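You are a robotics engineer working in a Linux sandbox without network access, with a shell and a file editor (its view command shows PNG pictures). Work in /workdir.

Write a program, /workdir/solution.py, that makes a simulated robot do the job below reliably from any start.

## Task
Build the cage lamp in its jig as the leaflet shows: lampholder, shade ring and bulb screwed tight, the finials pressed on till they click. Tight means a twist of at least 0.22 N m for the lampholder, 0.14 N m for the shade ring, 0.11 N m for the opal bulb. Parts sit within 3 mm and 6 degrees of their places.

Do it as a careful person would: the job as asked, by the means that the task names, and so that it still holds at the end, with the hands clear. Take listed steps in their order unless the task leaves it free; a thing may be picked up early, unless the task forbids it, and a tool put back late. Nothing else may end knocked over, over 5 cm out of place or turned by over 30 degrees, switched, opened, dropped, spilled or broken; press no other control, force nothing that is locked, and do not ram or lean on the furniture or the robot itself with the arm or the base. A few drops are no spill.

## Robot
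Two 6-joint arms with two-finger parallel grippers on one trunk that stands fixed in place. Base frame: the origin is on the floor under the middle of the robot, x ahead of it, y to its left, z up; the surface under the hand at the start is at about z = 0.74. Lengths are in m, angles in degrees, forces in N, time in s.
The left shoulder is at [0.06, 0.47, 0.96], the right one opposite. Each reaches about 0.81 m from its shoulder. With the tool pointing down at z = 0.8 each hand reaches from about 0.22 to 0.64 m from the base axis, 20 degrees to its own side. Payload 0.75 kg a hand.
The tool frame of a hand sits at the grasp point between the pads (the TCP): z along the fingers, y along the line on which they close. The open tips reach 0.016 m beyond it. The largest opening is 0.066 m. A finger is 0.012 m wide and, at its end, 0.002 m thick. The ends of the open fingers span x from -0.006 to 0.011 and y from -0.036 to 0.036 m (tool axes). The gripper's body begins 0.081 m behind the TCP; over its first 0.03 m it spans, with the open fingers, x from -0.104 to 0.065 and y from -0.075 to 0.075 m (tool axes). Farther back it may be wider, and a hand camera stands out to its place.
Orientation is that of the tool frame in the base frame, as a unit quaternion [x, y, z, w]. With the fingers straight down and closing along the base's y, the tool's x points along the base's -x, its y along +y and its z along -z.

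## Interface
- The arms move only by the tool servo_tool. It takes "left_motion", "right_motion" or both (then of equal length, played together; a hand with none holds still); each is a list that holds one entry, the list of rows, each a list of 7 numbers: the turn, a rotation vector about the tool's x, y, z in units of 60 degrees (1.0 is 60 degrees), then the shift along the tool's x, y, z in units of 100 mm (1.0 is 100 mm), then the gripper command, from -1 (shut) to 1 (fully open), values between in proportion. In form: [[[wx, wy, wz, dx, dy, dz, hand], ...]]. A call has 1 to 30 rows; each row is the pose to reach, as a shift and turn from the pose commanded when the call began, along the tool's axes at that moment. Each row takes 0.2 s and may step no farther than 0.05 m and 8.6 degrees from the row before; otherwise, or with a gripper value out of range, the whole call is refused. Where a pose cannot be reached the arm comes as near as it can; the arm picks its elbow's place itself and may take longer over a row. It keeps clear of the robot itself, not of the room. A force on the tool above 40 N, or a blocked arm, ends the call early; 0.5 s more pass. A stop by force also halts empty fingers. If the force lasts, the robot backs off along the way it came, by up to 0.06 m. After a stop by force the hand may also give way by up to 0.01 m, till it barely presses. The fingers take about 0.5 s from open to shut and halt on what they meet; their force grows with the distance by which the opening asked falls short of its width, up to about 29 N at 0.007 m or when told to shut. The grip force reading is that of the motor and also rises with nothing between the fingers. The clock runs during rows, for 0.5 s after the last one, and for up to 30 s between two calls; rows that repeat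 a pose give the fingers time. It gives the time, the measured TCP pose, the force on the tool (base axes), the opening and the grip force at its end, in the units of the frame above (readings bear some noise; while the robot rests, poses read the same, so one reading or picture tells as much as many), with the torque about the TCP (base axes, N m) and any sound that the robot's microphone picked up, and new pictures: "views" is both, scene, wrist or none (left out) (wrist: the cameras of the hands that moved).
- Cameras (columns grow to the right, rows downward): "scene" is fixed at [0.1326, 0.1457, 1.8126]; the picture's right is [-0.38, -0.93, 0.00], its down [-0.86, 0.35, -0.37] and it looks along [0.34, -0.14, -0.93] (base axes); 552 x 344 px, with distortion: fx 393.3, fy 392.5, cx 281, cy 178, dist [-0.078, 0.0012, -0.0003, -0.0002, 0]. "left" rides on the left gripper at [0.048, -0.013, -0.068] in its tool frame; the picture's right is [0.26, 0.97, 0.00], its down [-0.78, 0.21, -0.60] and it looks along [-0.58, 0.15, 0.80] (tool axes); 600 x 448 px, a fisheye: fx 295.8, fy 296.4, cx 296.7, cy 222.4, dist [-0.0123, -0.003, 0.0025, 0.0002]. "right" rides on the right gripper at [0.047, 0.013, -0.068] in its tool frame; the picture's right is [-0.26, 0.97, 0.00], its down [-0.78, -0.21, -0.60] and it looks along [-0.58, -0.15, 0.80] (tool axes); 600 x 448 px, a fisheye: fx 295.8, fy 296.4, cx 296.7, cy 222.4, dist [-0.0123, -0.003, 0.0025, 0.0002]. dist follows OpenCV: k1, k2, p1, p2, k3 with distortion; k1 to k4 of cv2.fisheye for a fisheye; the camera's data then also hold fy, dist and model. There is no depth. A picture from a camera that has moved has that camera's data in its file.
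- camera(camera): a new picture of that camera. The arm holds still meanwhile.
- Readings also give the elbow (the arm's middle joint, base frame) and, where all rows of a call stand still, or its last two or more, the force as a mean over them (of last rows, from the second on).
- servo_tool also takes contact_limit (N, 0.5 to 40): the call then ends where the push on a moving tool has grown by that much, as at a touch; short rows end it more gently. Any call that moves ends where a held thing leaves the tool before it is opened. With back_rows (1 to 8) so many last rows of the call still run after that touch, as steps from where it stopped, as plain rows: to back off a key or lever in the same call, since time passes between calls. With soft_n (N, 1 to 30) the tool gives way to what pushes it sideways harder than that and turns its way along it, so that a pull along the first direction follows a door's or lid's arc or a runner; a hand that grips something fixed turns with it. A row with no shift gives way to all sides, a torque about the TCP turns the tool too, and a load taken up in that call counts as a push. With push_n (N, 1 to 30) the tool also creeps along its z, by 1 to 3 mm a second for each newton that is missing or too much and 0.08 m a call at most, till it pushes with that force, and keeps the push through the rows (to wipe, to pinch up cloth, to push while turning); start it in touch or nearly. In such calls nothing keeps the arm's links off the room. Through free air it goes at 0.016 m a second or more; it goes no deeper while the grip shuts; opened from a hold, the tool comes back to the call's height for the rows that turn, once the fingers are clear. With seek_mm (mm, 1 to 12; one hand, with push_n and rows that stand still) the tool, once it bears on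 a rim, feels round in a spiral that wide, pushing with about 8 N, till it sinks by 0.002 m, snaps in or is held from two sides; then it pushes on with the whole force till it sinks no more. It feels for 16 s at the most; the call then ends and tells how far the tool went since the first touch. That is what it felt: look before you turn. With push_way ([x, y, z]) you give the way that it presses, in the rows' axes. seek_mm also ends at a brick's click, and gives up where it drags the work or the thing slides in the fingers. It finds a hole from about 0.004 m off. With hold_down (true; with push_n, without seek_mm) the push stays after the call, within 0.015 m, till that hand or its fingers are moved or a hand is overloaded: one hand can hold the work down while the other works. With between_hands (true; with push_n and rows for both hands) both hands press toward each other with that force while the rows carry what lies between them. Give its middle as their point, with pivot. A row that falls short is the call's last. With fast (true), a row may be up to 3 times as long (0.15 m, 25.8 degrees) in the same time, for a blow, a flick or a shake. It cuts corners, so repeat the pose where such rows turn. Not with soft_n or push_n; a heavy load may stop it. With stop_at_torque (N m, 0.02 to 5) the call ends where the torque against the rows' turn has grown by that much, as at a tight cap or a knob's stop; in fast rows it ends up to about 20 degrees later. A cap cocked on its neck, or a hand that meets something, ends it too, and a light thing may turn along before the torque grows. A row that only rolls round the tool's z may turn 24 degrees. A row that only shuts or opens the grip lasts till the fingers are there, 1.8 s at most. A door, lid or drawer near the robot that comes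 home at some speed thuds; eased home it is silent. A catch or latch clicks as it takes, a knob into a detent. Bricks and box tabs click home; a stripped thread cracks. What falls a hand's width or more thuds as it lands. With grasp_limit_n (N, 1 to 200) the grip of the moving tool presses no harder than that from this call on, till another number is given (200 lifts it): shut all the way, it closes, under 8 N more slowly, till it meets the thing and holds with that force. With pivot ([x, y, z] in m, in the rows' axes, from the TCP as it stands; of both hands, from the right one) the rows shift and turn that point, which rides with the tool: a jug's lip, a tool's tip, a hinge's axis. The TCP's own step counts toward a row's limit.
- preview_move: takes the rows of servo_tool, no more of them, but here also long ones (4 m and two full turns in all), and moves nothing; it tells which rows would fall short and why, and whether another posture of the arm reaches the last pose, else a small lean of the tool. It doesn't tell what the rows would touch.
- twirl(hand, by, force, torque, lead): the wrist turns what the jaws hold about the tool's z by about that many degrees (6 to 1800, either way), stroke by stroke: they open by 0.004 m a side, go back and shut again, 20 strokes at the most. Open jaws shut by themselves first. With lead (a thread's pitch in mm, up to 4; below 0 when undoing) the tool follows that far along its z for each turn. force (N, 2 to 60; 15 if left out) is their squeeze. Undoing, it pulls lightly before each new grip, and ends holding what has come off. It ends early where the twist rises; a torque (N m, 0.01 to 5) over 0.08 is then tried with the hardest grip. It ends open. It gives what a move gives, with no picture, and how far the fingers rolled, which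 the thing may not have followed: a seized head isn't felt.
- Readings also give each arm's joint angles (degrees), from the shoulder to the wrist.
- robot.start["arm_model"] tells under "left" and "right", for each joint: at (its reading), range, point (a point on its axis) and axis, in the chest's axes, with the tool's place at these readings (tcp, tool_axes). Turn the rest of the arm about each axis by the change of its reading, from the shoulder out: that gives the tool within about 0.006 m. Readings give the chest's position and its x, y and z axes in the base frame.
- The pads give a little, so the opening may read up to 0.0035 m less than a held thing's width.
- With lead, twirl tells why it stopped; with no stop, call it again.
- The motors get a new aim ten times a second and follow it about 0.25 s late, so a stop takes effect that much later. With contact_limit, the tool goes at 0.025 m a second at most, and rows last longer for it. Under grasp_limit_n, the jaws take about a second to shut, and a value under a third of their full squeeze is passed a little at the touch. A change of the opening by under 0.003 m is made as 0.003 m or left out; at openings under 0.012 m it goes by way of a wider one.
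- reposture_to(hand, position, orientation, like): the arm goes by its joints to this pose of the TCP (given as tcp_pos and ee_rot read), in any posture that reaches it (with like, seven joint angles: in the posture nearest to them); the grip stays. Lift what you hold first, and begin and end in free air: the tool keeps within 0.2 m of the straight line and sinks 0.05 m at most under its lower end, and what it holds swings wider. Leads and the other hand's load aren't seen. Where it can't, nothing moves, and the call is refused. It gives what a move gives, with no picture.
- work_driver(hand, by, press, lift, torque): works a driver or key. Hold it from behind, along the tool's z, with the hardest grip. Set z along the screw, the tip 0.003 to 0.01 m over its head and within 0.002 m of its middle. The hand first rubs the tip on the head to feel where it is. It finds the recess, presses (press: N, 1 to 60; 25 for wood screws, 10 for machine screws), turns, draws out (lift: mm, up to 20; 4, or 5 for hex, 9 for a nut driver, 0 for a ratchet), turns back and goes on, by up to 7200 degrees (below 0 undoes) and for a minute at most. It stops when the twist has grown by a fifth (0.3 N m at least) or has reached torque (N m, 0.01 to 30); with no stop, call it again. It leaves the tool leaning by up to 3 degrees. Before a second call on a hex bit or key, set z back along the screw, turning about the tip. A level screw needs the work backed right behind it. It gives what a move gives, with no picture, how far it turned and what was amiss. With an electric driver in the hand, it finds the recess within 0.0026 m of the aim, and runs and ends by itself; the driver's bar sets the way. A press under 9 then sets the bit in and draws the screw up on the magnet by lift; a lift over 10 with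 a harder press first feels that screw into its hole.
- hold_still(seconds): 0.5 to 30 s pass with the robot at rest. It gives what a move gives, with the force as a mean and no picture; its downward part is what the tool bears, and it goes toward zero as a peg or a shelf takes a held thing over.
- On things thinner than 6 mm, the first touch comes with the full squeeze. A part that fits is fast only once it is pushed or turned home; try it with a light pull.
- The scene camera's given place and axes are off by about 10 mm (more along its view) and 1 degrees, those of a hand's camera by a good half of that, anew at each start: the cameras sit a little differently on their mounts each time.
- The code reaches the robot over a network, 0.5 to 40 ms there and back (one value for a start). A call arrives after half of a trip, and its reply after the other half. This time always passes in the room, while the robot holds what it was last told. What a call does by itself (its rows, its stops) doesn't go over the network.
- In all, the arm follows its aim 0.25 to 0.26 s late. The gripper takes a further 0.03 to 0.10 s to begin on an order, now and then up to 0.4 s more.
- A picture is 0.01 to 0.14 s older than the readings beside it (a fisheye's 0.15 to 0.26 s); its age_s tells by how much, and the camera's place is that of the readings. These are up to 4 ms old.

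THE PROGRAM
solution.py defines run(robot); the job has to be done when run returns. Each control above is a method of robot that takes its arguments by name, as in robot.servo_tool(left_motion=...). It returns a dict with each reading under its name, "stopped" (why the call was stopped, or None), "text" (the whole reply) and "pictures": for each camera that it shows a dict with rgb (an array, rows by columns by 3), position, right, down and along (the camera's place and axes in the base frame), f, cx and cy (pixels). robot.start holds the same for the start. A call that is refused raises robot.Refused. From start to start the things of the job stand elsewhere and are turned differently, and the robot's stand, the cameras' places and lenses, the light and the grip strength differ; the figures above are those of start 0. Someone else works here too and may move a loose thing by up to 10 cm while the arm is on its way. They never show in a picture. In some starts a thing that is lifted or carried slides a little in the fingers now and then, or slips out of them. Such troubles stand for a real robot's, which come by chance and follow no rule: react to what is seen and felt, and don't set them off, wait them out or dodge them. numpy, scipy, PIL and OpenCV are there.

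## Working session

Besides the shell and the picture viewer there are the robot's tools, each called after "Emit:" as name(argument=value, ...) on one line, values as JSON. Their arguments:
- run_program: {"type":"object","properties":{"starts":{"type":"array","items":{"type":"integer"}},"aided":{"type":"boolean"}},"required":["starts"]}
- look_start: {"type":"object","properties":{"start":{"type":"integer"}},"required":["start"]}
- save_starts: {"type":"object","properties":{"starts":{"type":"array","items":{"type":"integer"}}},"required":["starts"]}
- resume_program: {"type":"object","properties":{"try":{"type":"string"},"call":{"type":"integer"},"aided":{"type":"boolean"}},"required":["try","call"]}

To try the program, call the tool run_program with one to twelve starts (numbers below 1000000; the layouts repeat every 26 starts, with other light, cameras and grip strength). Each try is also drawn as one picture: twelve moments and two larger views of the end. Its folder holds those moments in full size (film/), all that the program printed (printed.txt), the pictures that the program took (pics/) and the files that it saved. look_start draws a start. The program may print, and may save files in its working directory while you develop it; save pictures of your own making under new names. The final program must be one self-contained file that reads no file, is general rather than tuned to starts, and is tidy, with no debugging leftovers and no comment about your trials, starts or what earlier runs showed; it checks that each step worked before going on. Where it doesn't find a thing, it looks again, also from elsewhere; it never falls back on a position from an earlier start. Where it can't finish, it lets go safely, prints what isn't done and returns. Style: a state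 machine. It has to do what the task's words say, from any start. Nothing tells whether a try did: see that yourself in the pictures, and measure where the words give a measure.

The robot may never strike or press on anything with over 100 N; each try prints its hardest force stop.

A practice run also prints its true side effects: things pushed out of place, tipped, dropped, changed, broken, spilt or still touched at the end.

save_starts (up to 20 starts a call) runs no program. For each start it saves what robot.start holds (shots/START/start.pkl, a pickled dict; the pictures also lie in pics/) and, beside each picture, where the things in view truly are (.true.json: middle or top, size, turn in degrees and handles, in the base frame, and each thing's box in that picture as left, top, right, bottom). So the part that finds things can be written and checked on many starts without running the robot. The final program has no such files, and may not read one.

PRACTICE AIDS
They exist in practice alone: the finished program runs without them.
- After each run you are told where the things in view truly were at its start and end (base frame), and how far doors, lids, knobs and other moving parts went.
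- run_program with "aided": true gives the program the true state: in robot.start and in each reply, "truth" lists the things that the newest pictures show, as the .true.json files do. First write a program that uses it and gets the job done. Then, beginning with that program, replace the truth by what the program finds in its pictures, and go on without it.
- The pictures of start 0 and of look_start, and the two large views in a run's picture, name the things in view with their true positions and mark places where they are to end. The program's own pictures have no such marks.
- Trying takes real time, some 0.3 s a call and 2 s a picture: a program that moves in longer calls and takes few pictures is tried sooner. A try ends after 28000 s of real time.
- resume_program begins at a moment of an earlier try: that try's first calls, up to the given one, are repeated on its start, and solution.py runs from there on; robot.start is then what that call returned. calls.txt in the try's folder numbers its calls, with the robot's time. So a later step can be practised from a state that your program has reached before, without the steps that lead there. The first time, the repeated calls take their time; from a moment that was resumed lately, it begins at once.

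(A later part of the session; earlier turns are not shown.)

```bash
cd /workdir; cat src/j_cell.py
```

```text
# -------------------------------------------------------------------- cell

# Poses of a hand over the table: x, distance to its own side, z, and inward yaw and lean.
SURVEY = [(0.44, 0.42, 1.06, -5, -8), (0.42, 0.52, 1.04, 80, 10), (0.5, 0.39, 1.04, 50, -20), (0.46, 0.24, 1.07, 20, 0),
          (0.42, 0.25, 1.04, -25, -25), (0.38, 0.10, 1.04, -70, -12), (0.29, 0.14, 1.04, 5, -5), (0.42, 0.06, 1.03, 45, 25)]
PARK = (0.27, 0.42, 1.07, 20, 0)
STEM = ("cord grip", "hub", "lampholder", "shade ring", "bulb")


def posture(side, x, y, z, yaw, lean):
    s = SIDES[side]
    return backward(side, pose([x, -s * y, z], tool_axes(s * rad(yaw), rad(lean))))


class Cell:
    """The robot and what it knows of the things on the table."""

    def __init__(self, robot):
        self.robot, self.things, self.heard = robot, [], ""
        self.floor, self.sway = 0.96, np.eye(4)
        self.arms = [Arm(self, side) for side in SIDES]
        for arm in self.arms:
            arm.read(robot.start)
            arm.linkage.mount = inverse(told_pose(robot.start, arm.side)) @ told_camera(robot.start["pictures"][arm.side])

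    def call(self, name, **arguments):
        reply = getattr(self.robot, name)(**arguments)
        for arm in self.arms:
            arm.read(reply)
        self.heard += reply["text"]
        return reply

    def look(self, arm):
        return View(arm, self.robot.camera(camera=arm.side)["pictures"][arm.side])

    def named(self, name):
        return [thing for thing in self.things if thing.name == name]

    @property
    def jig(self):
        return self.named("jig")[0]

    @property
    def fitted(self):
        return self.named("jig") + [thing for thing in self.things if thing.seat]

    @property
    def holder(self):
        return next((arm for arm in self.arms if arm.load), None)

    def spheres(self, without=()):
        return np.vstack([BODY] + [thing.spheres() for thing in self.things if thing not in without])

    def lift_for(self, thing):
        """How far a thing has to rise to come free."""
        for seat in seats_for(thing.name, self.fitted):
            off = apply(inverse(seat.place), thing.place[:3, 3])
            if norm(off[:2]) < 0.015:
                return max(seat.entry + HOVER - off[2], 0.003)
        return LIFT

    def brink(self, points):
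        """How far points lie beyond the part of the table on which a thing would stay if it fell."""
        x, y, _ = np.moveaxis(apply(inverse(self.jig.place), points), -1, 0)
        return np.maximum(-0.11 - x, np.abs(y) - 0.45).clip(0)

    def free_spots(self, radius):
        """Clear places on the table that both hands reach, best first."""
        spots = apply(self.jig.place, np.stack(np.meshgrid(np.arange(-0.19, 0.12, 0.02), np.arange(-0.3, 0.4, 0.02), 0), -1).reshape(-1, 3))
        room = np.minimum(cKDTree(self.spheres()[:, :2]).query(spots[:, :2])[0], 0.11 - self.brink(spots) + 0.02) - radius
        reach = np.max([norm(spots[:, :2] - shoulder(side)[:2], axis=1) for side in SIDES], 0)
        costs = np.maximum(reach, 0.58) - np.minimum(room, 0.07) - 0.7 * np.minimum(norm(spots - self.jig.place[:3, 3], axis=1), 0.2)
        return [pose(spots[k]) for k in np.argsort(costs) if room[k] > 0.03 and spots[k, 0] > SLAB[0] + 0.1]

    def path_to(self, arm, goal, margin=0.022):
        without = [own.load for own in self.arms]
        return route(arm, goal, Obstacles(np.vstack([self.spheres(without), arm.other.spheres()]), self.floor), margin)

    def go(self, arm, goal, then=()):
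        """Takes an arm to a posture. The other arm makes room for that and for the postures to follow."""
        other, idle = arm.other, posture(arm.other.side, *PARK)
        movable = not other.load and travel(other.q, idle) > 0.03
        crowded = Obstacles(other.spheres(), 0).gaps(arm.spheres(np.array([goal, *then]))).min() < 0.02
        path = None if crowded and movable else self.path_to(arm, goal)
        if path is None and movable:
            self.go_alone(other, idle)
        self.go_alone(arm, goal, path)

    def go_alone(self, arm, goal, path=None):
        for margin in (0.022, 0.018, 0.008, 0.002):
            path = self.path_to(arm, goal, margin) if path is None else path
        if path is None:
            arm.troubles.append(goal)
            raise Setback(f"no path was found for the {arm.side} arm")
        arm.follow(path, 0.035 if arm.load else 0.045)
        arm.arrive(goal)

    def lay_down(self, arm):
        """Lowers the load to the table just as it hangs in the fingers, and lets it go."""
        thing, clutter = arm.load, Obstacles(self.spheres([arm.load]), 0)
        drop = underside(arm.spheres()) - TABLE
        for spot, yaw in product(self.free_spots(min(thing.shape.radius, 0.06))[::3], SIXTHS):
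            tool = shifted(turned(arm.tool, yaw * UP, thing.middle), np.r_[spot[:2, 3] - thing.middle[:2], -drop])
            postures = arm.linkage.joints(np.array([raised(tool, 0.02), tool, arm.before(tool)]))
            if arm.strain(postures).max() < 2 and clutter.gaps(arm.spheres(postures)).min() > 0.015:
                self.go(arm, postures[0])
                arm.slide(tool)
                return arm.let_go(arm.held)
        raise Setback(f"there is no room to put the {thing.name} down")

    def watch(self, arm, points, spared=NOTHING, **wishes):
        """Views of the points by an empty hand that keeps clear of the spared spheres: one, or none."""
        screens = np.vstack([self.spheres(), arm.other.spheres(loaded=False)])
        for _, goal in viewpoints(arm, points, Obstacles(np.vstack([screens, spared])), screens, **wishes)[:4]:
            with suppress(Stopped):
                if travel(goal, arm.q) < 0.001:
                    if arm.opening < OPEN:
                        arm.move_fingers(OPEN)
                    return [self.look(arm)]
                path = self.path_to(arm, goal)
                if path is not None:
                    arm.opening = OPEN
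                    self.go_alone(arm, goal, path)
                    return [self.look(arm)]
        return []

    def measure(self, guesses, views, drift=0.001, landmarks=()):
        return Fit(guesses, views, lambda thing: self.spheres([thing]), drift, landmarks)

    def sway_lamp(self, sway):
        for thing in self.fitted[1:]:
            thing.place = sway @ inverse(self.sway) @ thing.place
        self.sway = sway

    def gauge(self, ways, views):
        """Measures things, each within its ways, against the jig and the lamp, or against the hoop once that is on.
        The lamp may sway a little, and it may have turned for good in its socket."""
        self.sway_lamp(np.eye(4))
        jig, guesses = self.jig, [Guess([thing], ways[thing]) for thing in ways]
        hoop = [thing for thing in self.named("hoop") if thing.seat]
        if hoop:
            return self.measure(guesses + [Guess(hoop, freedom(0.001, 0.3, 1))], views, 0.002, hoop)
        stem = [thing for thing in self.fitted if thing.name in STEM]
        cage = [] if seats_for("rib", self.fitted) else [thing for thing in self.named("rib") if thing.seat]
        guesses.append(Guess([jig]))
        if stem:
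            guesses.append(Guess(stem + cage, np.hstack([swings(stem[0], jig.middle, np.eye(3), (0.4, 0.4, 2)), freedom(0.0003)])))
        fit = self.measure(guesses, views, 0.0016, [jig] + stem + cage)
        self.sway_lamp(guesses[-1].move)
        self.sway = self.sway @ turned(np.eye(4), -rotvec(self.sway[:3, :3]) * UP, jig.middle)
        return fit

    def fit_load(self, arm, views, fit_within):
        """Fits a load within its slack. If it is not plain to see there, looks for it wherever it can
        have slid and swung to between the pads."""
        thing, grip, fit = arm.load, arm.grip, fit_within(arm.slack())
        if fit.support[thing] < PLAIN_TO_SEE:
            spheres, slides = self.spheres([thing]), np.linspace(-0.03, 0.03, 9)
            slips = [*product(slides, slides, range(-24, 25, 12)), *product(slides[3:6], slides[3:6], np.r_[-120:-30:14, 36:121:14])]
            grips = [pose((x, 0, z), rot(1, rad(swing))) @ grip for x, z, swing in slips]
            _, place = likeliest(try_guess(thing.name, arm.tool @ other, 1.6 * arm.slack(), views, spheres, 0.0016)
                                 for other in grips if norm(apply(other, thing.shape.beads)[:, ::2], axis=1).min() < 0.012)
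            arm.take(thing, inverse(arm.tool) @ place)
            if fit_within(arm.slack()).support[thing] > fit.support[thing] + 0.08:
                raise Setback(f"the {thing.name} has slid in the fingers")
            arm.take(thing, grip)
        if fit.support[thing] < LIKELY:
            raise Setback(f"the {thing.name} is not seen in the hand")
        return fit

    def gauge_load(self, carry, views, leeway):
        """Measures how a part sits in the fingers and, for a finial, how its rib leans."""
        arm, thing, base, ways = carry.arm, carry.thing, carry.seat.base, {}
        if thing.name == "rib":
            carry.square_up()
        if base.name == "rib":
            base.sit_on(base.seat)
            ways[base] = swings(base, base.place[:3, 3], base.place[:3, :3], (0.6, 0.3, 1.5))
        fit = self.fit_load(arm, views, lambda slack: self.gauge({thing: leeway * slack, **ways}, views))
        if base in ways:
            base.place = fit.places[base]
        arm.take(thing, inverse(arm.tool) @ fit.places[thing])
        carry.doubt = fit.doubt(thing, base, carry.mouth(carry.seat.entry))

    def perch(self, thing, seat_place, rims, views):
        """Puts a part where the views show it best: on its seat, or caught on a rim over it. Returns the support."""
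        found = []
        for height in (0, *rims):
            thing.place = seat_place @ pose(height * UP)
            fit = self.gauge({thing: seated(thing)}, views)
            found.append((fit.support[thing], fit.places[thing]))
            if fit.support[thing] > PLAIN_TO_SEE:
                break
        support, thing.place = likeliest(found)
        return support

    def chart(self, views, near=None, bounds=(-0.23, 0.33, -0.65, 0.65)):
        """A chart of the table within bounds about the jig, or of its part near a point."""
        corners = apply(self.jig.place, oblong(*bounds, 0))[:, :2]
        low, high = corners.min(0), corners.max(0)
        return Chart(views, low, high) if near is None else Chart(views, *(np.clip(near[:2], low, high) + [[-0.2], [0.2]]))

    def candidates(self, name, chart, levels, most, ways):
        """Poses for a kind of thing that is not placed yet, each with its support, best first."""
        spheres, stands = self.spheres(), self.named("racks") + [self.jig]
        taken, under = cKDTree(self.spheres(stands)[:, :2]), cKDTree(np.vstack([t.spheres()[:, :2] for t in stands]))

        def allowed(point):
            on_stand = under.query(point[:2])[0] < (0.008 if point[2] < TABLE + 0.005 else 0.006 + shape_of(name).radius / 2)
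            return taken.query(point[:2])[0] > 0.008 and on_stand == (point[2] > TABLE + 0.005)

        found = [likeliest(try_guess(name, guess, ways, chart.views, spheres) for guess in group)
                 for group in chart.guesses(name, levels, most, allowed)]
        return sorted(found, key=lambda fit: -fit[0] * (0.85 + 0.15 * fit[1][2, 2]))

    def leaning(self, name, views, near, places):
        """Poses, each with its support, for a kind of thing that may lean on others: like some given places or,
        if it is thin and dark, any. So much freedom fits by chance, and it takes some of the support away."""
        spheres, ways = self.spheres(), freedom(0.003, 3.5, 3.5, 0.003)
        if name in ("rib", "hoop"):
            known = self.spheres(self.named("racks") + [self.jig])
            chart = self.chart([view.blanked(known) for view in views], near, (-0.23, 0.22, -0.5, 0.52))
            places = places + chart.leaning_guesses(name, 6)
        found = [try_guess(name, try_guess(name, place, ways, views, spheres)[1], ways, views, spheres) for place in places]
        return [(support - 0.12, place) for support, place in found]

    def adopt(self, name, found, count=1, least=SURE):
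        """Adds things at the best of the found poses that are sure enough and apart."""
        for support, place in found:
            thing = Thing(name, place)
            if (support > least and len(self.named(name)) < count
                    and all(norm(thing.middle - like.middle) > 0.014 for like in self.named(name))):
                self.things.append(thing)

    def look_round(self, point):
        """Views of the table about a point, from above and from several sides."""
        points = np.r_[point[:2], TABLE + 0.02] + np.vstack([ring(0.04, 0, 6), ring(0.1, 0, 12)])
        spared = balls(-120, 120, -120, 120, 0, 100, 50) + np.r_[point[:2], TABLE, 0]
        arm, views = min(self.arms, key=lambda arm: norm(shoulder(arm.side) - point)), []
        for _ in range(3):
            views += self.watch(arm, points, spared, far=0.24, dip=rad(55), beside=views)
        return views

    def find_more(self, name, views, near=None):
        """Looks for one more thing of a kind: near a point, or all over the table and then closer
        at doubtful places. Tells whether it was found."""
        if not views:
            return False
        count = len(self.named(name)) + 1
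        found = self.candidates(name, self.chart(views, near), [0, 0.012, 0.024], 6, resting(name, 0.004))
        if all(support < PLAIN_TO_SEE for support, _ in found):
            found = sorted(found + self.leaning(name, views, near, [place for _, place in found[:3]]), key=lambda fit: -fit[0])
        self.adopt(name, found, count)
        doubtful = [place[:3, 3] for _, place in found[:2] if near is None]
        return len(self.named(name)) == count or any(self.find_more(name, self.look_round(spot), spot) for spot in doubtful)

    def relocate(self, thing):
        """Forgets a thing and looks for it anew: around its last place, and failing that all over the table."""
        self.things.remove(thing)
        if not self.find_more(thing.name, self.look_round(thing.middle), thing.middle):
            self.find_more(thing.name, self.scan(0.04))

    def scan(self, rise=0.0):
        """Views of the whole table from both hands."""
        left, right = self.arms
        views = []
        for arm, stops in ((right, SURVEY[::-1]), (left, SURVEY)):
            arm.opening = OPEN
            for x, y, z, yaw, lean in stops:
                goal = posture(arm.side, x, y, z + rise, yaw, lean + 200 * rise)
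                if Obstacles(self.spheres()).gaps(arm.spheres(goal)).min() > 0.02:
                    with suppress(Setback):
                        self.go(arm, goal)
                        views.append(self.look(arm))
        return views

    def take_stock(self, views):
        """Calibrates the arms on views of the whole table, and finds the jig, the racks, the leaflet and the parts."""
        calibrate(views, 0.002, 20)
        calibrate(views, 0.0015, 6)
        self.adopt("jig", sorted((try_guess("jig", guess, freedom(0.004, spin=1.5), views, NOTHING)
                                  for guess in Chart(views, (0.25, -0.4), (0.7, 0.7)).jig_guesses()), key=lambda fit: -fit[0]))
        if not self.things:
            raise Setback("the jig was not found")
        jig, racks = self.jig, Thing("racks", self.jig.place)
        calibrate(views, 0.00125, 3, [apply(jig.place, corners.reshape(-1, 3) / 1000) for corners in RAISED])
        racks.place = self.measure([Guess([racks], freedom(0.002, spin=0.7))], views).places[racks]
        jig.place = try_guess("jig", racks.place, freedom(0.001), views, NOTHING)[1]
        self.things.append(racks)
        chart, home = self.chart(views), racks.place
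        self.adopt("leaflet", self.candidates("leaflet", chart, [0], 2, freedom(0.012, 1, 2)), least=0)
        self.adopt("rib", [try_guess("rib", home @ t, freedom(0.002, 1, 2, 0.001), views, self.spheres()) for t in RIB_HOMES], 6, LIKELY)
        self.adopt("cord grip", [try_guess("cord grip", home @ GRIP_HOME, freedom(0.002, 1, 5), views, self.spheres())], 1, LIKELY)
        self.adopt("bulb", [try_guess("bulb", home @ BULB_HOME, freedom(0.002, 2, lift=0.002), views, self.spheres())])
        for name, height in (("hub", 0), ("hoop", 0.012), ("collar", 0), ("shade ring", 0.024), ("sleeve", 0), ("bulb", 0),
                             ("lampholder", 0.024), ("finial", 0)):
            if not self.named(name):
                self.adopt(name, self.candidates(name, chart, [height], 2 + 4 * KIT[name] // 3, resting(name, 0.004)), KIT[name])
        self.floor = TABLE
        for name in (KIT - Counter(thing.name for thing in self.things)).elements():
            self.find_more(name, views)
```

```bash
cd /workdir; cat src/i_carry.py
```

```text
# ------------------------------------------------------------------ carries

HOVER, LIFT = 0.012, 0.035


def level(millimetres, yaw=0.0, radius=0.0):
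    return pose(polar(radius / 1000, yaw, millimetres / 1000), rot(2, yaw))


# The leaflet's steps: the part, the thing that takes it, its poses on that thing (far ones first), and the heights
# over such a pose at which it has to get past a rim.
ASSEMBLY = {
    "cord grip": ("jig", [level(12)], (21,)),
    "collar": ("cord grip", [level(30)], (68, 55)),
    "hub": ("cord grip", [level(46)], (52, 39)),
    "lampholder": ("cord grip", [level(86)], (12,)),
    "sleeve": ("lampholder", [level(-14)], (70,)),
    "shade ring": ("lampholder", [level(36)], (20,)),
    "bulb": ("lampholder", [level(30)], (26,)),
    "rib": ("hub", [level(26, rad(yaw), 40) for yaw in (30, -30, 90, -90, 150, -150)], (21.4,)),
    "hoop": ("hub", [level(195.2, rad(30))], (14,)),
    "finial": ("rib", [level(175.3, 0, 35.7)], (9.2,)),
}
KIT = Counter({name: 6 if name in ("rib", "finial") else 1 for name in ASSEMBLY})
PEGS = ("cord grip", "bulb", "rib")  # These go into their seats, the others go over them.
HANDED = ("bulb", "rib")  # These cannot stand, so they change grips from hand to hand.
LIGHT = ("rib", "hoop", "finial")  # These swing in the fingers at a touch.
PRESSES = ((12, 0), (17, 2), (22, 4))  # Forces on a finial, each with the degrees by which it is wiggled.

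# The twist given to each thread lies well over what counts as tight, and under that of the thread below it.
Thread = namedtuple("Thread", "twist turns travel")
THREADS = {"lampholder": Thread(0.65, 4.05, 0.006), "shade ring": Thread(0.35, 3.25, 0.0065), "bulb": Thread(0.28, 3, 0.011)}


class Seat:
    """A place for a part: on a base, or with none on the table or in the air."""

    def __init__(self, offset, base=None, rims=(0,)):
        self.offset, self.base, self.rims = offset, base, np.array(rims) / 1000
        self.entry = self.rims[0]

    @property
    def place(self):
        return self.base.place @ self.offset if self.base else self.offset

    @property
    def axis(self):
        return self.base.place[:3, 2] if self.base else UP


def seats_for(name, fitted):
    """The seats for a kind of part on the things fitted so far that are still empty, far ones first."""
    base_name, offsets, rims = ASSEMBLY[name]
    bases = sorted((thing for thing in fitted if thing.name == base_name), key=lambda thing: -thing.middle[0])
    return [Seat(offset, base, rims) for base in bases for offset in offsets
            if not any(t.seat and t.seat.base is base and np.array_equal(t.seat.offset, offset) for t in fitted)]


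def finished_lamp(jig):
    things = [jig]
    for name in ASSEMBLY:
        things += [Thing(name, seat.place) for seat in seats_for(name, things)]
    return things[1:]


class Carry:
    """An arm takes a thing with a copy of one style of grip and leaves it at a seat with another copy."""

    def __init__(self, cost, arm, thing, grips, style, take, seat, leave):
        self.cost, self.arm, self.thing, self.seat = cost, arm, thing, seat
        self.hold, self.width = grips.poses[style, take], grips.widths[style]
        self.turn, self.doubt = grips.turns[leave] @ inverse(grips.turns[take]), np.zeros(3)

    @property
    def goal(self):
        return self.seat.place @ self.turn

    @property
    def slant(self):
        """How far the hoop's eyes lie over and under its middle."""
        return 0.076 * norm(np.cross(self.thing.place[:3, 2], self.seat.axis)) if self.thing.name == "hoop" else 0

    @property
    def height(self):
        """How far the thing is over its seat; of the hoop, its highest eye."""
        return (self.thing.place - self.goal)[:3, 3] @ self.seat.axis + self.slant

    @property
    def offset(self):
        """How far the thing is beside its seat."""
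        return norm((self.thing.place - self.goal)[:2, 3])

    @property
    def at_seat(self):
        """Whether the thing is on its way down to a seat on the lamp."""
        return bool(self.seat.base) and self.offset < 0.02 and self.height > -0.02

    def tool(self, height):
        """The pose of the tool at which its load is a height over its seat."""
        return shifted(self.goal @ inverse(self.arm.grip), height * self.seat.axis)

    def mouth(self, rim):
        """Where the thing's lower end meets a rim."""
        return apply(self.goal, (rim + self.thing.shape.bottom) * UP)

    def landmarks(self):
        """Points of the thing and of its base that a view should show, most of them near where the two meet."""
        points = np.vstack([apply(part.place, part.shape.points) for part in (self.thing, self.seat.base)])
        order = np.argsort(norm(points - self.mouth(self.seat.entry), axis=1))
        return points[order[np.int32(np.linspace(0, 1, 70, endpoint=False) ** 3 * len(points))]]

    def square_up(self):
        """Takes the thing as held flat between the pads, within which it can only have slid and swung."""
        off = inverse(self.thing.place @ self.hold) @ self.arm.tool
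        self.arm.grip = inverse(self.hold @ pose(off[:3, 3] * [1, 0, 1], rot(1, rotvec(off[:3, :3])[1])))
        self.thing.place = self.arm.tool @ self.arm.grip

    def past(self, rim):
        return self.height < rim - 0.003

    def try_rim(self, rim, go, failures):
        """One go at lowering the thing past a rim: straight down at first, then with slanting
        stabs and, where the grip bears it, with rocking. Later goes aim aside, the way that the views leave in doubt."""
        arm, name, mouth = self.arm, self.thing.name, self.mouth(rim)
        aside = (polar(0.0003 * min(failures, 3), 2.4 * go + failures)
                 + (go > 1) * (-1) ** (go + failures) * min(1.3 + failures / 2, 2.3) * self.doubt)
        if go == 0 or name in ("hoop", "finial") or go == 2 and name == "rib":
            if rim == self.seat.entry:
                arm.settle(shifted(self.tool(rim + 0.009), aside), mouth, 0.0011, 0.004)
            return arm.slide(shifted(self.tool(rim - 0.006), aside), 0.005)
        outward, sign = heading(mouth - shoulder(arm.side)), 1 if name in PEGS else -1
        twist = 0 if self.thing.round or name in LIGHT else rad((0, 2, -2, -2, 2)[go - 1])
        tool = shifted(turned(self.tool(rim), twist * UP, mouth), aside)
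        if go < 3 or name in LIGHT:
            way = polar(1, outward + rad(40) * (-1) ** (go // 2 + failures))
            arm.stab(tool, mouth, way, sign * rad(4))
        else:
            stroke = sign * np.array([-0.0025, 0.003 + 0.02 * (mouth[2] - TABLE - 0.033)])
            arm.rock(tool, mouth, polar(1, outward + rad(130 * (go - 3) + 50 * failures)), stroke, rad(4))

    def ease_down(self, step):
        """Lowers the thing toward its seat in steps, for as long as it follows."""
        before = np.inf
        while 0.0015 < self.height < before - 0.004:
            before = self.height
            self.arm.slide(self.tool(max(before - step, -0.0025)), 0.006)

    def sink_to(self, height):
        """Pushes the thing down, and stirs it where it wedges, until it is felt at that height over its seat."""
        for force in (0, 5, 8, 12):
            if force:
                self.arm.bear(shifted(self.tool(self.height - 0.002), polar(0.003, rad(np.arange(0, 720, 40)))), force)
            self.arm.slide(self.tool(height - 0.004), 0.008)
            if self.height < height + 0.0035:
                return True
        return False

    def withdraw(self):
        """Draws the thing up until it is clear of its seat."""
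        for beyond in (0.01, 0.016, 0.028):
            clear = self.height - 2 * self.slant - self.seat.entry
            if clear < 0.005:
                self.arm.slide(shifted(self.arm.tool, (beyond - clear) * self.seat.axis), 0.008)


def strokes(arm, tools, costs):
    """For each copy of a grip, how many clockwise steps to further copies stay possible."""
    postures = arm.linkage.joints(tools)
    onward = np.isfinite(np.roll(costs, 1, 1)) & (np.abs(np.roll(postures, 1, 1) - postures).max(-1) < 1)
    possible = [np.isfinite(costs)] + [np.roll(onward, k, 1) for k in range(costs.shape[1] // 2)]
    return np.cumprod(possible, 0)[1:].sum(0)


def cheapest(plans):
    return min(filter(None, plans), key=lambda carries: carries[0].cost, default=[])


class Carrier:
    """Plans the carries that bring one of some like things to a seat. A held thing starts with the grip that it has.
    A plan is a list of carries, of which the first bears the whole cost, and it is empty if there is no way."""

    EASY, DETOUR = 2.4, 1.6

    def __init__(self, cell, things):
        self.cell, self.things, self.name, self.grips = cell, things, things[0].name, things[0].grips
        holder = cell.holder
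        if holder:
            self.grips = self.grips.including(inverse(holder.grip), holder.held)
            self.takes = self.held(holder, holder.load, inverse(holder.grip))
        else:
            self.takes = {key: costs for thing in things for key, costs in self.take_costs(thing, thing.place).items()}
        self.obstacles = Obstacles(cell.spheres(things if len(things) == 1 else ()))

    def held(self, arm, thing, hold):
        """Costs that leave no choice but the grip that an arm has."""
        return {(arm, thing): np.where((self.grips.poses == hold).all((2, 3)), 0, np.inf)}

    def take_costs(self, thing, place):
        obstacles = Obstacles(self.cell.spheres([thing]))
        return {(arm, thing): self.grips.costs_at(arm, place, self.cell.lift_for(thing), obstacles) for arm in self.cell.arms}

    def leave_costs(self, seat):
        leaves = {}
        for arm in self.cell.arms:
            costs = self.grips.costs_at(arm, seat.place, seat.entry + HOVER, self.obstacles)
            costs[(self.grips.costs >= MAKESHIFT) & bool(seat.base)] = np.inf
            if seat.base and self.name in THREADS:
                steps = strokes(arm, seat.place @ self.grips.poses, costs)
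                costs = np.where(steps >= 2, costs + np.clip(2 - steps / 4, 0, 2), np.inf)
            leaves[arm] = costs + 0.8 * (1 + (seat.place @ self.grips.poses)[..., 2, 2])
        return leaves

    def direct(self, takes, seat, leaves):
        plans = []
        for (arm, thing), costs in takes.items():
            totals = costs.min(1) + leaves[arm].min(1)
            style = totals.argmin()
            if np.isfinite(totals[style]):
                plans.append([Carry(totals[style], arm, thing, self.grips, style, costs[style].argmin(),
                                    seat, leaves[arm][style].argmin())])
        return cheapest(plans)

    def aside(self, takes, lying):
        """Plans that leave the thing standing or lying on free spots of the table."""
        thing, clutter = self.things[0], Obstacles(self.cell.spheres(self.things[:1]), 0)
        poses = [pose(axes=rot(2, yaw)) @ rest for rest in rests(self.name) if (rest[2, 2] < 1) == lying
                 for yaw in (SIXTHS if lying else [0])]
        for spot in self.cell.free_spots(min(thing.shape.radius, 0.06))[:18:3]:
            seats = [Seat(spot @ rest) for rest in poses if clutter.gaps(thing.spheres(spot @ rest)).min() > 0.02]
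            plans = [self.direct(takes, seat, self.leave_costs(seat)) for seat in seats]
            yield from sorted(filter(None, plans), key=lambda carries: carries[0].cost)

    def put_aside(self):
        return next(self.aside(self.takes, False), []) or next(self.aside(self.takes, True), [])

    def by_table(self, takes, seat, leaves, lying):
        """A carry to a spot on the table from which the thing can be taken in a better way."""
        for first, in self.aside(takes, lying):
            anew = self.take_costs(first.thing, first.goal)
            then = (self.direct(anew, seat, leaves) or self.name in HANDED and self.by_hand(anew, seat, leaves)
                    or lying and self.by_table(anew, seat, leaves, False))
            if then:
                first.cost += then[0].cost + self.DETOUR
                return [first]
        return []

    def by_hand(self, takes, seat, leaves):
        """Two carries that meet in the air, where one hand takes the thing from the other."""
        grips, shape = self.grips, self.things[0].shape
        axes = Rotation.random(2500, random_state=CHANCE).as_matrix()
        middles = CHANCE.normal([self.cell.jig.middle[0] / 2 + 0.11, 0, 1.0], [0.06, 0.13, 0.06], (2500, 3))
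        places = pose(middles - axes @ shape.middle, axes)
        risks = 0.15 * (1 - axes[:, 2, 2]) + 5 * self.cell.brink(middles) + np.maximum(middles[:, 2] - 0.95, 0)
        obstacles = Obstacles(self.cell.spheres(self.things))

        def postures(arm, style, turn_, at):
            tools = at @ grips.poses[style, turn_]
            return arm.linkage.joints(np.array([tools, backed(tools, STAND_OFF)]))

        @cache
        def strains(arm, style, turn_):
            return arm.strain(postures(arm, style, turn_, places)).max(0) + risks

        @cache
        def hand(style, turn_):
            hold, opening = grips.poses[style, turn_], opening_for(grips.widths[style])
            return np.vstack([placed(backed(hold, back), hand_balls(opening)) for back in (0, STAND_OFF / 2, STAND_OFF)])

        def best_styles(costs, most):
            return [(costs[style].min(), style, costs[style].argmin()) for style in np.argsort(costs.min(1))[:most]
                    if np.isfinite(costs[style].min())]

        pairs = [(first + second + (strains(giver, style, take) + strains(giver.other, next_style, turn_)).min(),
                  first + second + self.DETOUR, giver, thing, (style, take), (next_style, turn_), leave)
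                 for (giver, thing), costs in takes.items() for first, style, take in best_styles(costs, 240 // len(takes))
                 for second, next_style, leave in best_styles(leaves[giver.other], 50) for turn_ in range(0, len(grips.turns), 3)]
        for least, cost, giver, thing, one, two, leave in sorted(pairs, key=lambda pair: pair[0])[:1500]:
            if np.isinf(least) or clearance(hand(*one), hand(*two)) < 0.008:
                continue
            costs = strains(giver, *one) + strains(giver.other, *two)
            for k in np.argsort(costs)[:min(6, np.isfinite(costs).sum())]:
                giving, taking = (arm.spheres(postures(arm, *grip, places[k]), OPEN, loaded=False).reshape(-1, 4)
                                  for arm, grip in ((giver, one), (giver.other, two)))
                if (obstacles.gaps(np.vstack([giving, taking, thing.spheres(places[k])]), headroom=3).min() > 0.03
                        and min(clearance(giving, taking[taking[:, 3] > 0.04]), clearance(taking, giving[giving[:, 3] > 0.04])) > 0.02):
                    return [Carry(cost + costs[k] / 2, giver, thing, grips, *one, Seat(places[k]), one[1]),
                            Carry(0, giver.other, thing, grips, *two, seat, leave)]
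        return []

    def by_both_hands(self, takes, seat, leaves):
        """Three carries: the other hand holds the thing, best about its middle, while the first one takes it anew."""
        costs = np.abs(self.grips.costs - 0.8)[:, None] + np.zeros(len(self.grips.turns))
        there = self.by_hand(takes, seat, dict.fromkeys(leaves, costs))
        back = there and self.by_hand(self.held(there[1].arm, there[1].thing, there[1].hold), seat, leaves)
        return back and there[:1] + back

    def plan(self, seat):
        task = self.takes, seat, self.leave_costs(seat)
        plan = self.direct(*task)
        if plan and plan[0].cost < self.EASY or all(np.isinf(costs.min()) for costs in self.takes.values()):
            return plan
        if self.name in HANDED:
            return cheapest([plan, self.by_hand(*task)]) or self.by_both_hands(*task) or self.by_table(*task, True)
        return cheapest([plan, self.by_table(*task, False)]) or self.by_table(*task, True) or self.by_hand(*task)

    def push(self):
        """An arm and the tool poses between which its shut fingers push the thing to where it is easier to take."""
        thing, spheres = self.things[0], self.things[0].spheres()
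        others, itself = Obstacles(self.cell.spheres([thing])), Obstacles(spheres, 0)
        snug = min(others.gaps(spheres + [0, 0, 0.004, 0]).min(), 0.002) - 0.001
        ways = [way for way in polar([[0.03], [0.07]], rad(np.arange(0, 360, 20))).reshape(-1, 3)
                if others.gaps(spheres + np.c_[np.linspace(0, way, 8) + 0.004 * UP, np.zeros(8)][:, None]).min() > snug]

        def cost_after(way):
            take = min(costs.min() for costs in self.take_costs(thing, shifted(thing.place, way)).values())
            return min(take, 8) + 30 * self.cell.brink(thing.middle + way) - 40 * others.gaps(spheres + np.r_[way + 0.03 * UP, 0]).mean()

        for way in sorted(ways, key=cost_after):
            ahead, beside = ((spheres[:, :3] - thing.middle) @ unit(v) for v in (way, np.cross(way, UP)))
            rear = np.r_[spheres[np.argmin(ahead + 4 * np.abs(beside)), :2], underside(spheres) + 0.004]
            axes = tool_axes(*CHANCE.uniform([-np.pi, -0.8, -1.5], [np.pi, 1.2, 1.5], (500, 3)).T)
            starts = pose(rear - CHANCE.uniform(0.008, 0.02, (500, 1)) * unit(way) - axes @ FINGERTIP, axes)
            options = []
            for arm in self.cell.arms:
                postures = arm.linkage.joints(np.array([backed(starts, STAND_OFF), *shifted(starts, np.linspace(0, way, 4)[:, None])]))
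                for k in np.flatnonzero(arm.strain(postures).max(0) < 3):
                    hands = arm.spheres(postures[:, k], 0)
                    if np.ptp(postures[:, k], axis=0).max() < 1 and itself.gaps(hands[:2]).min() > 0.003:
                        options.append((arm.strain(postures[:, k]).max() + others.crowding(hands).max(), arm, starts[k]))
            cost, arm, start = min(options, key=lambda option: option[0], default=(np.inf, None, None))
            if np.isfinite(cost):
                return arm, start, shifted(start, way + 0.008 * unit(way))
        raise Setback(f"no way was found to take the {self.name}")


class Turner:
    """Turns a part on its thread, stroke by stroke, with the grip that allows the longest strokes."""

    STEP = rad(15)
    FREE, FIRM = 0.1, 0.33  # Twists: of a part that runs free, and of one on which the pads may begin to slip.
    SPRING = 2.6  # The twist that the wrist builds up in one step against a part that stands.

    def __init__(self, cell, thing, seat, turns):
        self.thing, self.seat, self.thread = thing, seat, THREADS[thing.name]
        grips, obstacles, options = thing.grips, Obstacles(cell.spheres([thing])), []
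        for arm in cell.arms:
            costs = grips.costs_at(arm, seat.place, 0, obstacles)
            steps = strokes(arm, seat.place @ grips.poses, np.where(costs < 3.5, costs, np.inf))
            merits = np.minimum(steps, 10) - 0.3 * costs - 3 * grips.costs[:, None] - 8 * (1 + grips.poses[..., 2, 2])
            merits[steps < 2] = -np.inf
            best = np.unravel_index(merits.argmax(), merits.shape)
            options.append((merits[best] + (arm.load is thing), arm, grips.poses[best], grips.widths[best[0]], steps[best]))
        _, self.arm, self.hold, self.width, self.steps = max(options, key=lambda option: option[0])
        self.turns, self.idle, self.twist, self.firm_steps = turns, [0.15], 0.0, 0.0

    @property
    def tight(self):
        return self.twist >= self.thread.twist or self.firm_steps > 1.3

    @property
    def place(self):
        return self.seat.place @ pose(max(1 - self.turns / self.thread.turns, 0) * self.thread.travel * UP)

    def tool(self, step):
        return self.place @ pose(axes=rot(2, -step * self.STEP)) @ self.hold

    def sweep(self, first, last, rows=2):
        return [self.tool(step) for step in np.linspace(first, last, int(rows * abs(last - first)) + 2)[1:]]

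    def stroke(self):
        """One clockwise stroke: in one sweep while the part runs free, slowly near its thread's end, then in
        small steps while its twist is measured against the reading of free strokes. Ends open."""
        arm, wanted, step = self.arm, self.thread.twist, 0.0
        arm.move_fingers(0)
        if abs(arm.width - self.width) > 0.007:
            raise Setback(f"the fingers missed the {self.thing.name}")
        if self.twist <= self.FREE:
            near_end = self.turns + self.steps * self.STEP / (2 * np.pi) > self.thread.turns - 0.2
            try:
                arm.bear(self.sweep(0, self.steps, 4 if near_end else 2), 3, stop_at_torque=0.08 if near_end else 0.25)
                step = self.steps
                self.idle.append(arm.torque[2])
            except Stopped:
                off = arm.tool[:3, :3] @ self.tool(0)[:3, :3].T
                step = np.clip(wrap(-heading(off[:, 0]) - 1.5) + 1.5, 0, None) / self.STEP
        while step < self.steps and not self.tight:
            more = max(wanted - self.twist, wanted / 2) / self.SPRING
            step += more
            arm.bear([self.tool(step)], 3)
            self.twist = arm.torque[2] - max(np.median(self.idle), 0.1)
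            self.firm_steps += more * (self.twist > self.FIRM)
        self.turns += step * self.STEP / (2 * np.pi)
        arm.move_fingers(opening_for(self.width))
        if not self.tight:
            arm.bear(self.sweep(step, 0), 0)
```

```bash
cd /workdir; cat src/k_job.py
```

```text
# ------------------------------------------------------------ state machine

class Job:
    """Each state is a method that does one piece of the work and returns the next state."""

    PATIENCE = 8

    def __init__(self, robot, cell=None):
        self.cell = cell or Cell(robot)
        self.carries, self.tidied, self.setbacks = [], [], Counter()
        self.wanted, self.turner, self.lost = next(iter(ASSEMBLY)), None, False
        self.goes = self.presses = 0

    def run(self, state):
        while state:
            state = self.step(state)

    def step(self, state):
        try:
            return state()
        except (Setback, self.cell.robot.Refused) as setback:
            print(f"{state.__name__}: {setback}")
            self.setbacks[len(self.cell.fitted)] += 1
            self.lost = isinstance(setback, Lost)
            return self.recover if self.failures < self.PATIENCE + 3 else self.finish

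    @property
    def failures(self):
        """How often the present step has gone wrong."""
        return self.setbacks[len(self.cell.fitted)]

    @property
    def carry(self):
        return self.carries[0]

    @property
    def loose(self):
        """The parts of the wanted kind that are not fitted yet."""
        return [thing for thing in self.cell.named(self.wanted) if not thing.seat]

    def survey(self):
        """Looks over the table."""
        cell = self.cell
        for arm in cell.arms:
            arm.take_aim()
        cell.take_stock(cell.scan(0.004 * self.failures))
        return self.tidy

    def tidy(self):
        """Moves parts away from the jig that the growing lamp would put out of reach."""
        cell, order = self.cell, list(ASSEMBLY)
        lamp = finished_lamp(cell.jig)
        for thing in cell.things:
            if (thing.name in order[order.index(self.wanted) + 1:] and not thing.seat and thing not in self.tidied
                    and norm((thing.middle - cell.jig.middle)[:2]) < 0.19):
                self.tidied.append(thing)
                earlier = order[:order.index(thing.name)]
                gone = [thing] + [other for other in cell.things if other.name in earlier]
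                obstacles = Obstacles(np.vstack([cell.spheres(gone)] + [part.spheres() for part in lamp if part.name in earlier]))
                if min(thing.grips.costs_at(arm, thing.place, LIFT, obstacles).min() for arm in cell.arms) > 1.8:
                    self.carries = Carrier(cell, [thing]).put_aside()
                    if self.carries:
                        return self.fetch
        return self.choose

    def choose(self):
        """Picks the leaflet's next step and plans its carries."""
        cell, self.carries, self.turner = self.cell, [], None
        if self.failures >= self.PATIENCE:
            return self.finish
        for self.wanted in ASSEMBLY:
            seats = seats_for(self.wanted, cell.fitted)
            if seats:
                if not self.loose:
                    return self.search_table
                fallen = [thing for thing in self.loose if thing.name == "rib" and thing.place[2, 2] < 0.95]
                self.carries = fallen and Carrier(cell, fallen).plan(seats[0]) or Carrier(cell, self.loose).plan(seats[0])
                return self.fetch if self.carries else self.nudge
        return self.finish

    def nudge(self):
        """Pushes a part along the table that cannot be taken where it lies, and looks where it has gone."""
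        cell, thing = self.cell, self.loose[0]
        arm, start, end = Carrier(cell, [thing]).push()
        arm.move_fingers(0)
        cell.go(arm, arm.joints(backed(start, STAND_OFF)), arm.joints([start, end]))
        with suppress(Stopped):
            for tool in (start, end):
                arm.slide(raised(tool, -0.004), 0.008)
        arm.slide(backed(between(arm.tool, start, 0.1), STAND_OFF))
        thing.place = shifted(thing.place, (end - start)[:3, 3])
        cell.relocate(thing)
        raise Setback(f"the {thing.name} had to be pushed into the open")

    def fetch(self):
        """Brings the hand in front of the thing and looks whether it is still there."""
        cell, carry = self.cell, self.carry
        arm, thing, tool = carry.arm, carry.thing, carry.thing.place @ carry.hold
        arm.opening = opening_for(carry.width)
        cell.go(arm, arm.joints(arm.before(tool)), arm.joints([tool, raised(tool, cell.lift_for(thing))]))
        if arm.other.load:
            views = [cell.look(arm), cell.look(arm.other)]
            fit = cell.fit_load(arm.other, views, lambda slack: cell.measure([Guess([thing], 1.2 * slack)], views, 0.0016))
        else:
            fit = cell.measure([Guess([thing], resting(thing.name, 0.002))], [cell.look(arm)])
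        if fit.support[thing] < LIKELY:
            raise Lost(f"the {thing.name} is not where it was")
        thing.place = shifted(fit.places[thing], fit.drifts[0])
        return self.grasp

    def grasp(self):
        """Closes the fingers on the thing and lifts it, or takes it over from the other hand."""
        cell, carry = self.cell, self.carry
        arm, thing, place, giver = carry.arm, carry.thing, carry.thing.place, carry.arm.other
        if giver.load:
            giver.grip = inverse(giver.tool) @ place
        arm.settle(place @ carry.hold, thing.middle, 0.0015, 0.002)
        if underside(placed(place @ carry.hold, fingers(0))) < TABLE + 0.0025:  # A flat thing needs the tips on the table.
            arm.slide(raised(place @ carry.hold, -0.004), 0.005)
        arm.move_fingers(0)
        cell.heard = ""
        if not max(carry.width - 0.005, 0.002) < arm.width < carry.width + 0.003:
            raise Lost(f"the fingers missed the {thing.name}")
        lift = cell.lift_for(thing)
        arm.take(thing, inverse(arm.tool) @ place)
        carry.square_up()
        if giver.load:
            giver.let_go(giver.held)
        else:
            arm.slide(raised(arm.tool, lift))
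        return self.bring

    def bring(self):
        """Carries the thing to a point over its seat, or to where the other hand takes it."""
        cell, carry, arm = self.cell, self.carry, self.carry.arm
        if len(self.carries) > 1:
            cell.go(arm, arm.joints(carry.tool(0)))
            self.carries.pop(0)
            return self.fetch
        cell.go(arm, arm.joints(carry.tool(carry.seat.entry + HOVER)), arm.joints([carry.tool(0), arm.before(carry.tool(0))]))
        self.goes = self.presses = 0
        return self.align if carry.seat.base else self.set_down

    def set_down(self):
        """Leaves the thing on the table."""
        carry = self.carry
        carry.arm.slide(carry.tool(-0.003), 0.008)
        carry.arm.let_go(carry.width)
        carry.thing.place = carry.goal
        return self.tidy

    def align(self):
        """Measures the held part against the lamp: from its own hand, and from the other one at as many sides as it takes."""
        cell, carry, arm = self.cell, self.carry, self.carry.arm
        spared = arm.spheres(arm.joints([carry.tool(0), arm.before(carry.tool(0))]), OPEN).reshape(-1, 4)
        views = [cell.look(arm)]
        for _ in range(3):
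            more = cell.watch(arm.other, carry.landmarks(), spared, beside=views)
            if more or len(views) == 1:
                views += more
                cell.gauge_load(carry, views, 1 + 0.3 * (self.goes > 0) + min(self.failures, 3) / 3)
            if not more or norm(carry.doubt) < (0.0004 if self.failures else 0.0006):
                break
        return self.probe if carry.thing.name in LIGHT else self.insert

    def insert(self):
        """Lowers a firmly held part past each rim on its way and onto its seat, by feel."""
        carry, name = self.carry, self.carry.thing.name
        for rim in carry.seat.rims:
            for go in range(6):
                if not carry.past(rim):
                    carry.try_rim(rim, go, self.failures)
            if not carry.past(rim):
                raise Setback(f"the {name} did not go in")
        if not carry.sink_to(THREADS[name].travel if name in THREADS else 0):
            raise Setback(f"the {name} did not go all the way down")
        return self.screw if name in THREADS else self.release

    def probe(self):
        """Has one go at the seat with a part that may swing in the fingers."""
        carry = self.carry
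        carry.try_rim(carry.seat.entry, self.goes, self.failures)
        self.goes += 1
        return self.lower if carry.past(carry.seat.entry) else self.back_off

    def lower(self):
        """Lowers that part all the way, and looks whether it has gone in or has only swung aside."""
        cell, carry = self.cell, self.carry
        for step in (0.009, 0.013):
            carry.ease_down(step)
            cell.gauge_load(carry, [cell.look(arm) for arm in cell.arms], 1.3)
            if carry.offset > 0.004 or not carry.past(carry.seat.entry):
                break
            if carry.thing.name == "finial":
                return self.press
            if carry.height < (0.0065 if carry.thing.name == "hoop" else 0.003):
                return self.release
        return self.back_off

    def back_off(self):
        """Lifts the part after a miss, so that it springs back in the pads."""
        self.carry.withdraw()
        if self.goes > 3:
            raise Setback(f"the {self.carry.thing.name} did not go in")
        return self.align

    def press(self):
        """Presses the finial down, harder each time, until it is heard to click."""
        carry, (force, wiggle) = self.carry, PRESSES[self.presses]
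        self.presses += 1
        with suppress(Stopped):
            carry.arm.press(carry.tool(carry.height), carry.thing.middle, force, wiggle)
        if "snap" in self.cell.heard or "click" in self.cell.heard:
            return self.leave
        if carry.arm.emptied or self.presses == len(PRESSES):
            raise Setback("the finial did not click")
        return self.lower

    def screw(self):
        """Leaves the part on its thread and takes the best grip for turning."""
        cell, carry = self.cell, self.carry
        self.turner = turner = Turner(cell, carry.thing, carry.seat, self.turner.turns if self.turner else 0.0)
        if carry.arm.load:
            carry.arm.let_go(carry.width)
        carry.thing.place, arm = turner.place, turner.arm
        arm.opening = opening_for(turner.width)
        cell.go(arm, arm.joints(arm.before(turner.tool(0))), arm.joints(turner.sweep(0, turner.steps)))
        arm.slide(turner.tool(0))
        return self.tighten

    def tighten(self):
        """Gives the part one more stroke; it has to get tight after about the turns that its thread has."""
        turner, thing = self.turner, self.carry.thing
        turner.stroke()
        if not turner.tight:
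            if turner.turns > turner.thread.turns + 3:
                raise Lost(f"the {thing.name} does not get tight")
            return self.tighten
        if turner.turns < turner.thread.turns - 1.5:
            raise Setback(f"the {thing.name} jams on its thread")
        return self.leave

    def leave(self):
        """Lets go of a part that is fast."""
        hand, carry = self.turner or self.carry, self.carries.pop()
        carry.thing.sit_on(carry.seat)
        hand.arm.let_go(hand.width)
        return self.choose

    def release(self):
        """Leaves the part on its seat."""
        self.carry.arm.let_go(self.carry.width)
        return self.verify

    def verify(self):
        """Looks whether the part sits on its seat; if it seems not to, looks again from elsewhere."""
        cell, carry, thing = self.cell, self.carry, self.carry.thing
        views = [cell.look(arm) for arm in cell.arms]
        for arm in (*cell.arms, None):
            if cell.perch(thing, carry.goal, carry.seat.rims, views) > LIKELY and carry.height < 0.004:
                thing.sit_on(carry.seat)
                return self.choose
            if arm:
                views = views[-2:] + cell.watch(arm, carry.landmarks(), beside=views[-1:])
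        raise Lost(f"the {thing.name} is not on its seat")

    def recover(self):
        """Frees the hands from whatever they met, and goes on with what they still hold."""
        cell = self.cell
        if not self.carries:
            return self.choose if cell.things else self.survey
        for arm in cell.arms:
            if arm.emptied:
                arm.load, self.lost = None, True
        carry, arm = self.carry, (self.turner or self.carry).arm
        if not arm.load and norm(arm.tool[:3, 3] - carry.thing.middle) < carry.thing.shape.radius + 0.02:
            arm.troubles.append(arm.q)
            arm.let_go(carry.width)
        if not cell.holder:
            return self.search if self.lost else self.screw if self.turner else self.choose
        if carry.at_seat and arm.load:
            carry.withdraw()
        return self.replan

    def replan(self):
        """Finds another way with the held part: to its seat, or to the table, from where it is taken anew."""
        cell, arm, name = self.cell, self.cell.holder, self.carry.thing.name
        arm.troubles.append(arm.q)
        carrier = Carrier(cell, [arm.load])
        onward = name == self.wanted and self.failures < self.PATIENCE and (self.failures % 3 or name in HANDED)
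        plan = onward and carrier.plan(seats_for(name, cell.fitted)[0]) or carrier.put_aside()
        if plan:
            self.carries = plan
            return self.bring
        cell.lay_down(arm)
        return self.search

    def search(self):
        """Looks for a lost part: on the lamp if it was there, and then on the table."""
        cell, carry, thing = self.cell, self.carry, self.carry.thing
        place = thing.place
        if carry.at_seat:
            views = [view for arm in cell.arms for view in cell.watch(arm, carry.landmarks())]
            if cell.perch(thing, carry.goal, carry.seat.rims, views) > SURE:
                return self.choose
        thing.place, self.carries = place, []
        cell.relocate(thing)
        return self.tidy

    def search_table(self):
        """Looks all over the table for the part that is wanted next."""
        if not self.cell.find_more(self.wanted, self.cell.scan(0.04 + 0.004 * self.failures)):
            raise Setback(f"no {self.wanted} was found")
        return self.choose

    def finish(self):
        """Clears the hands and tells what is not done."""
        cell = self.cell
        for arm in cell.arms:
            with suppress(Setback, cell.robot.Refused):
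                if arm.load:
                    cell.lay_down(arm)
                cell.go(arm, posture(arm.side, *PARK))
        undone = KIT - Counter(thing.name for thing in cell.fitted)
        print("Not fitted: " + ", ".join(f"{count} x {name}" for name, count in undone.items()) if undone else "The lamp is built.")


def run(robot):
    job = Job(robot)
    job.run(job.survey)
```

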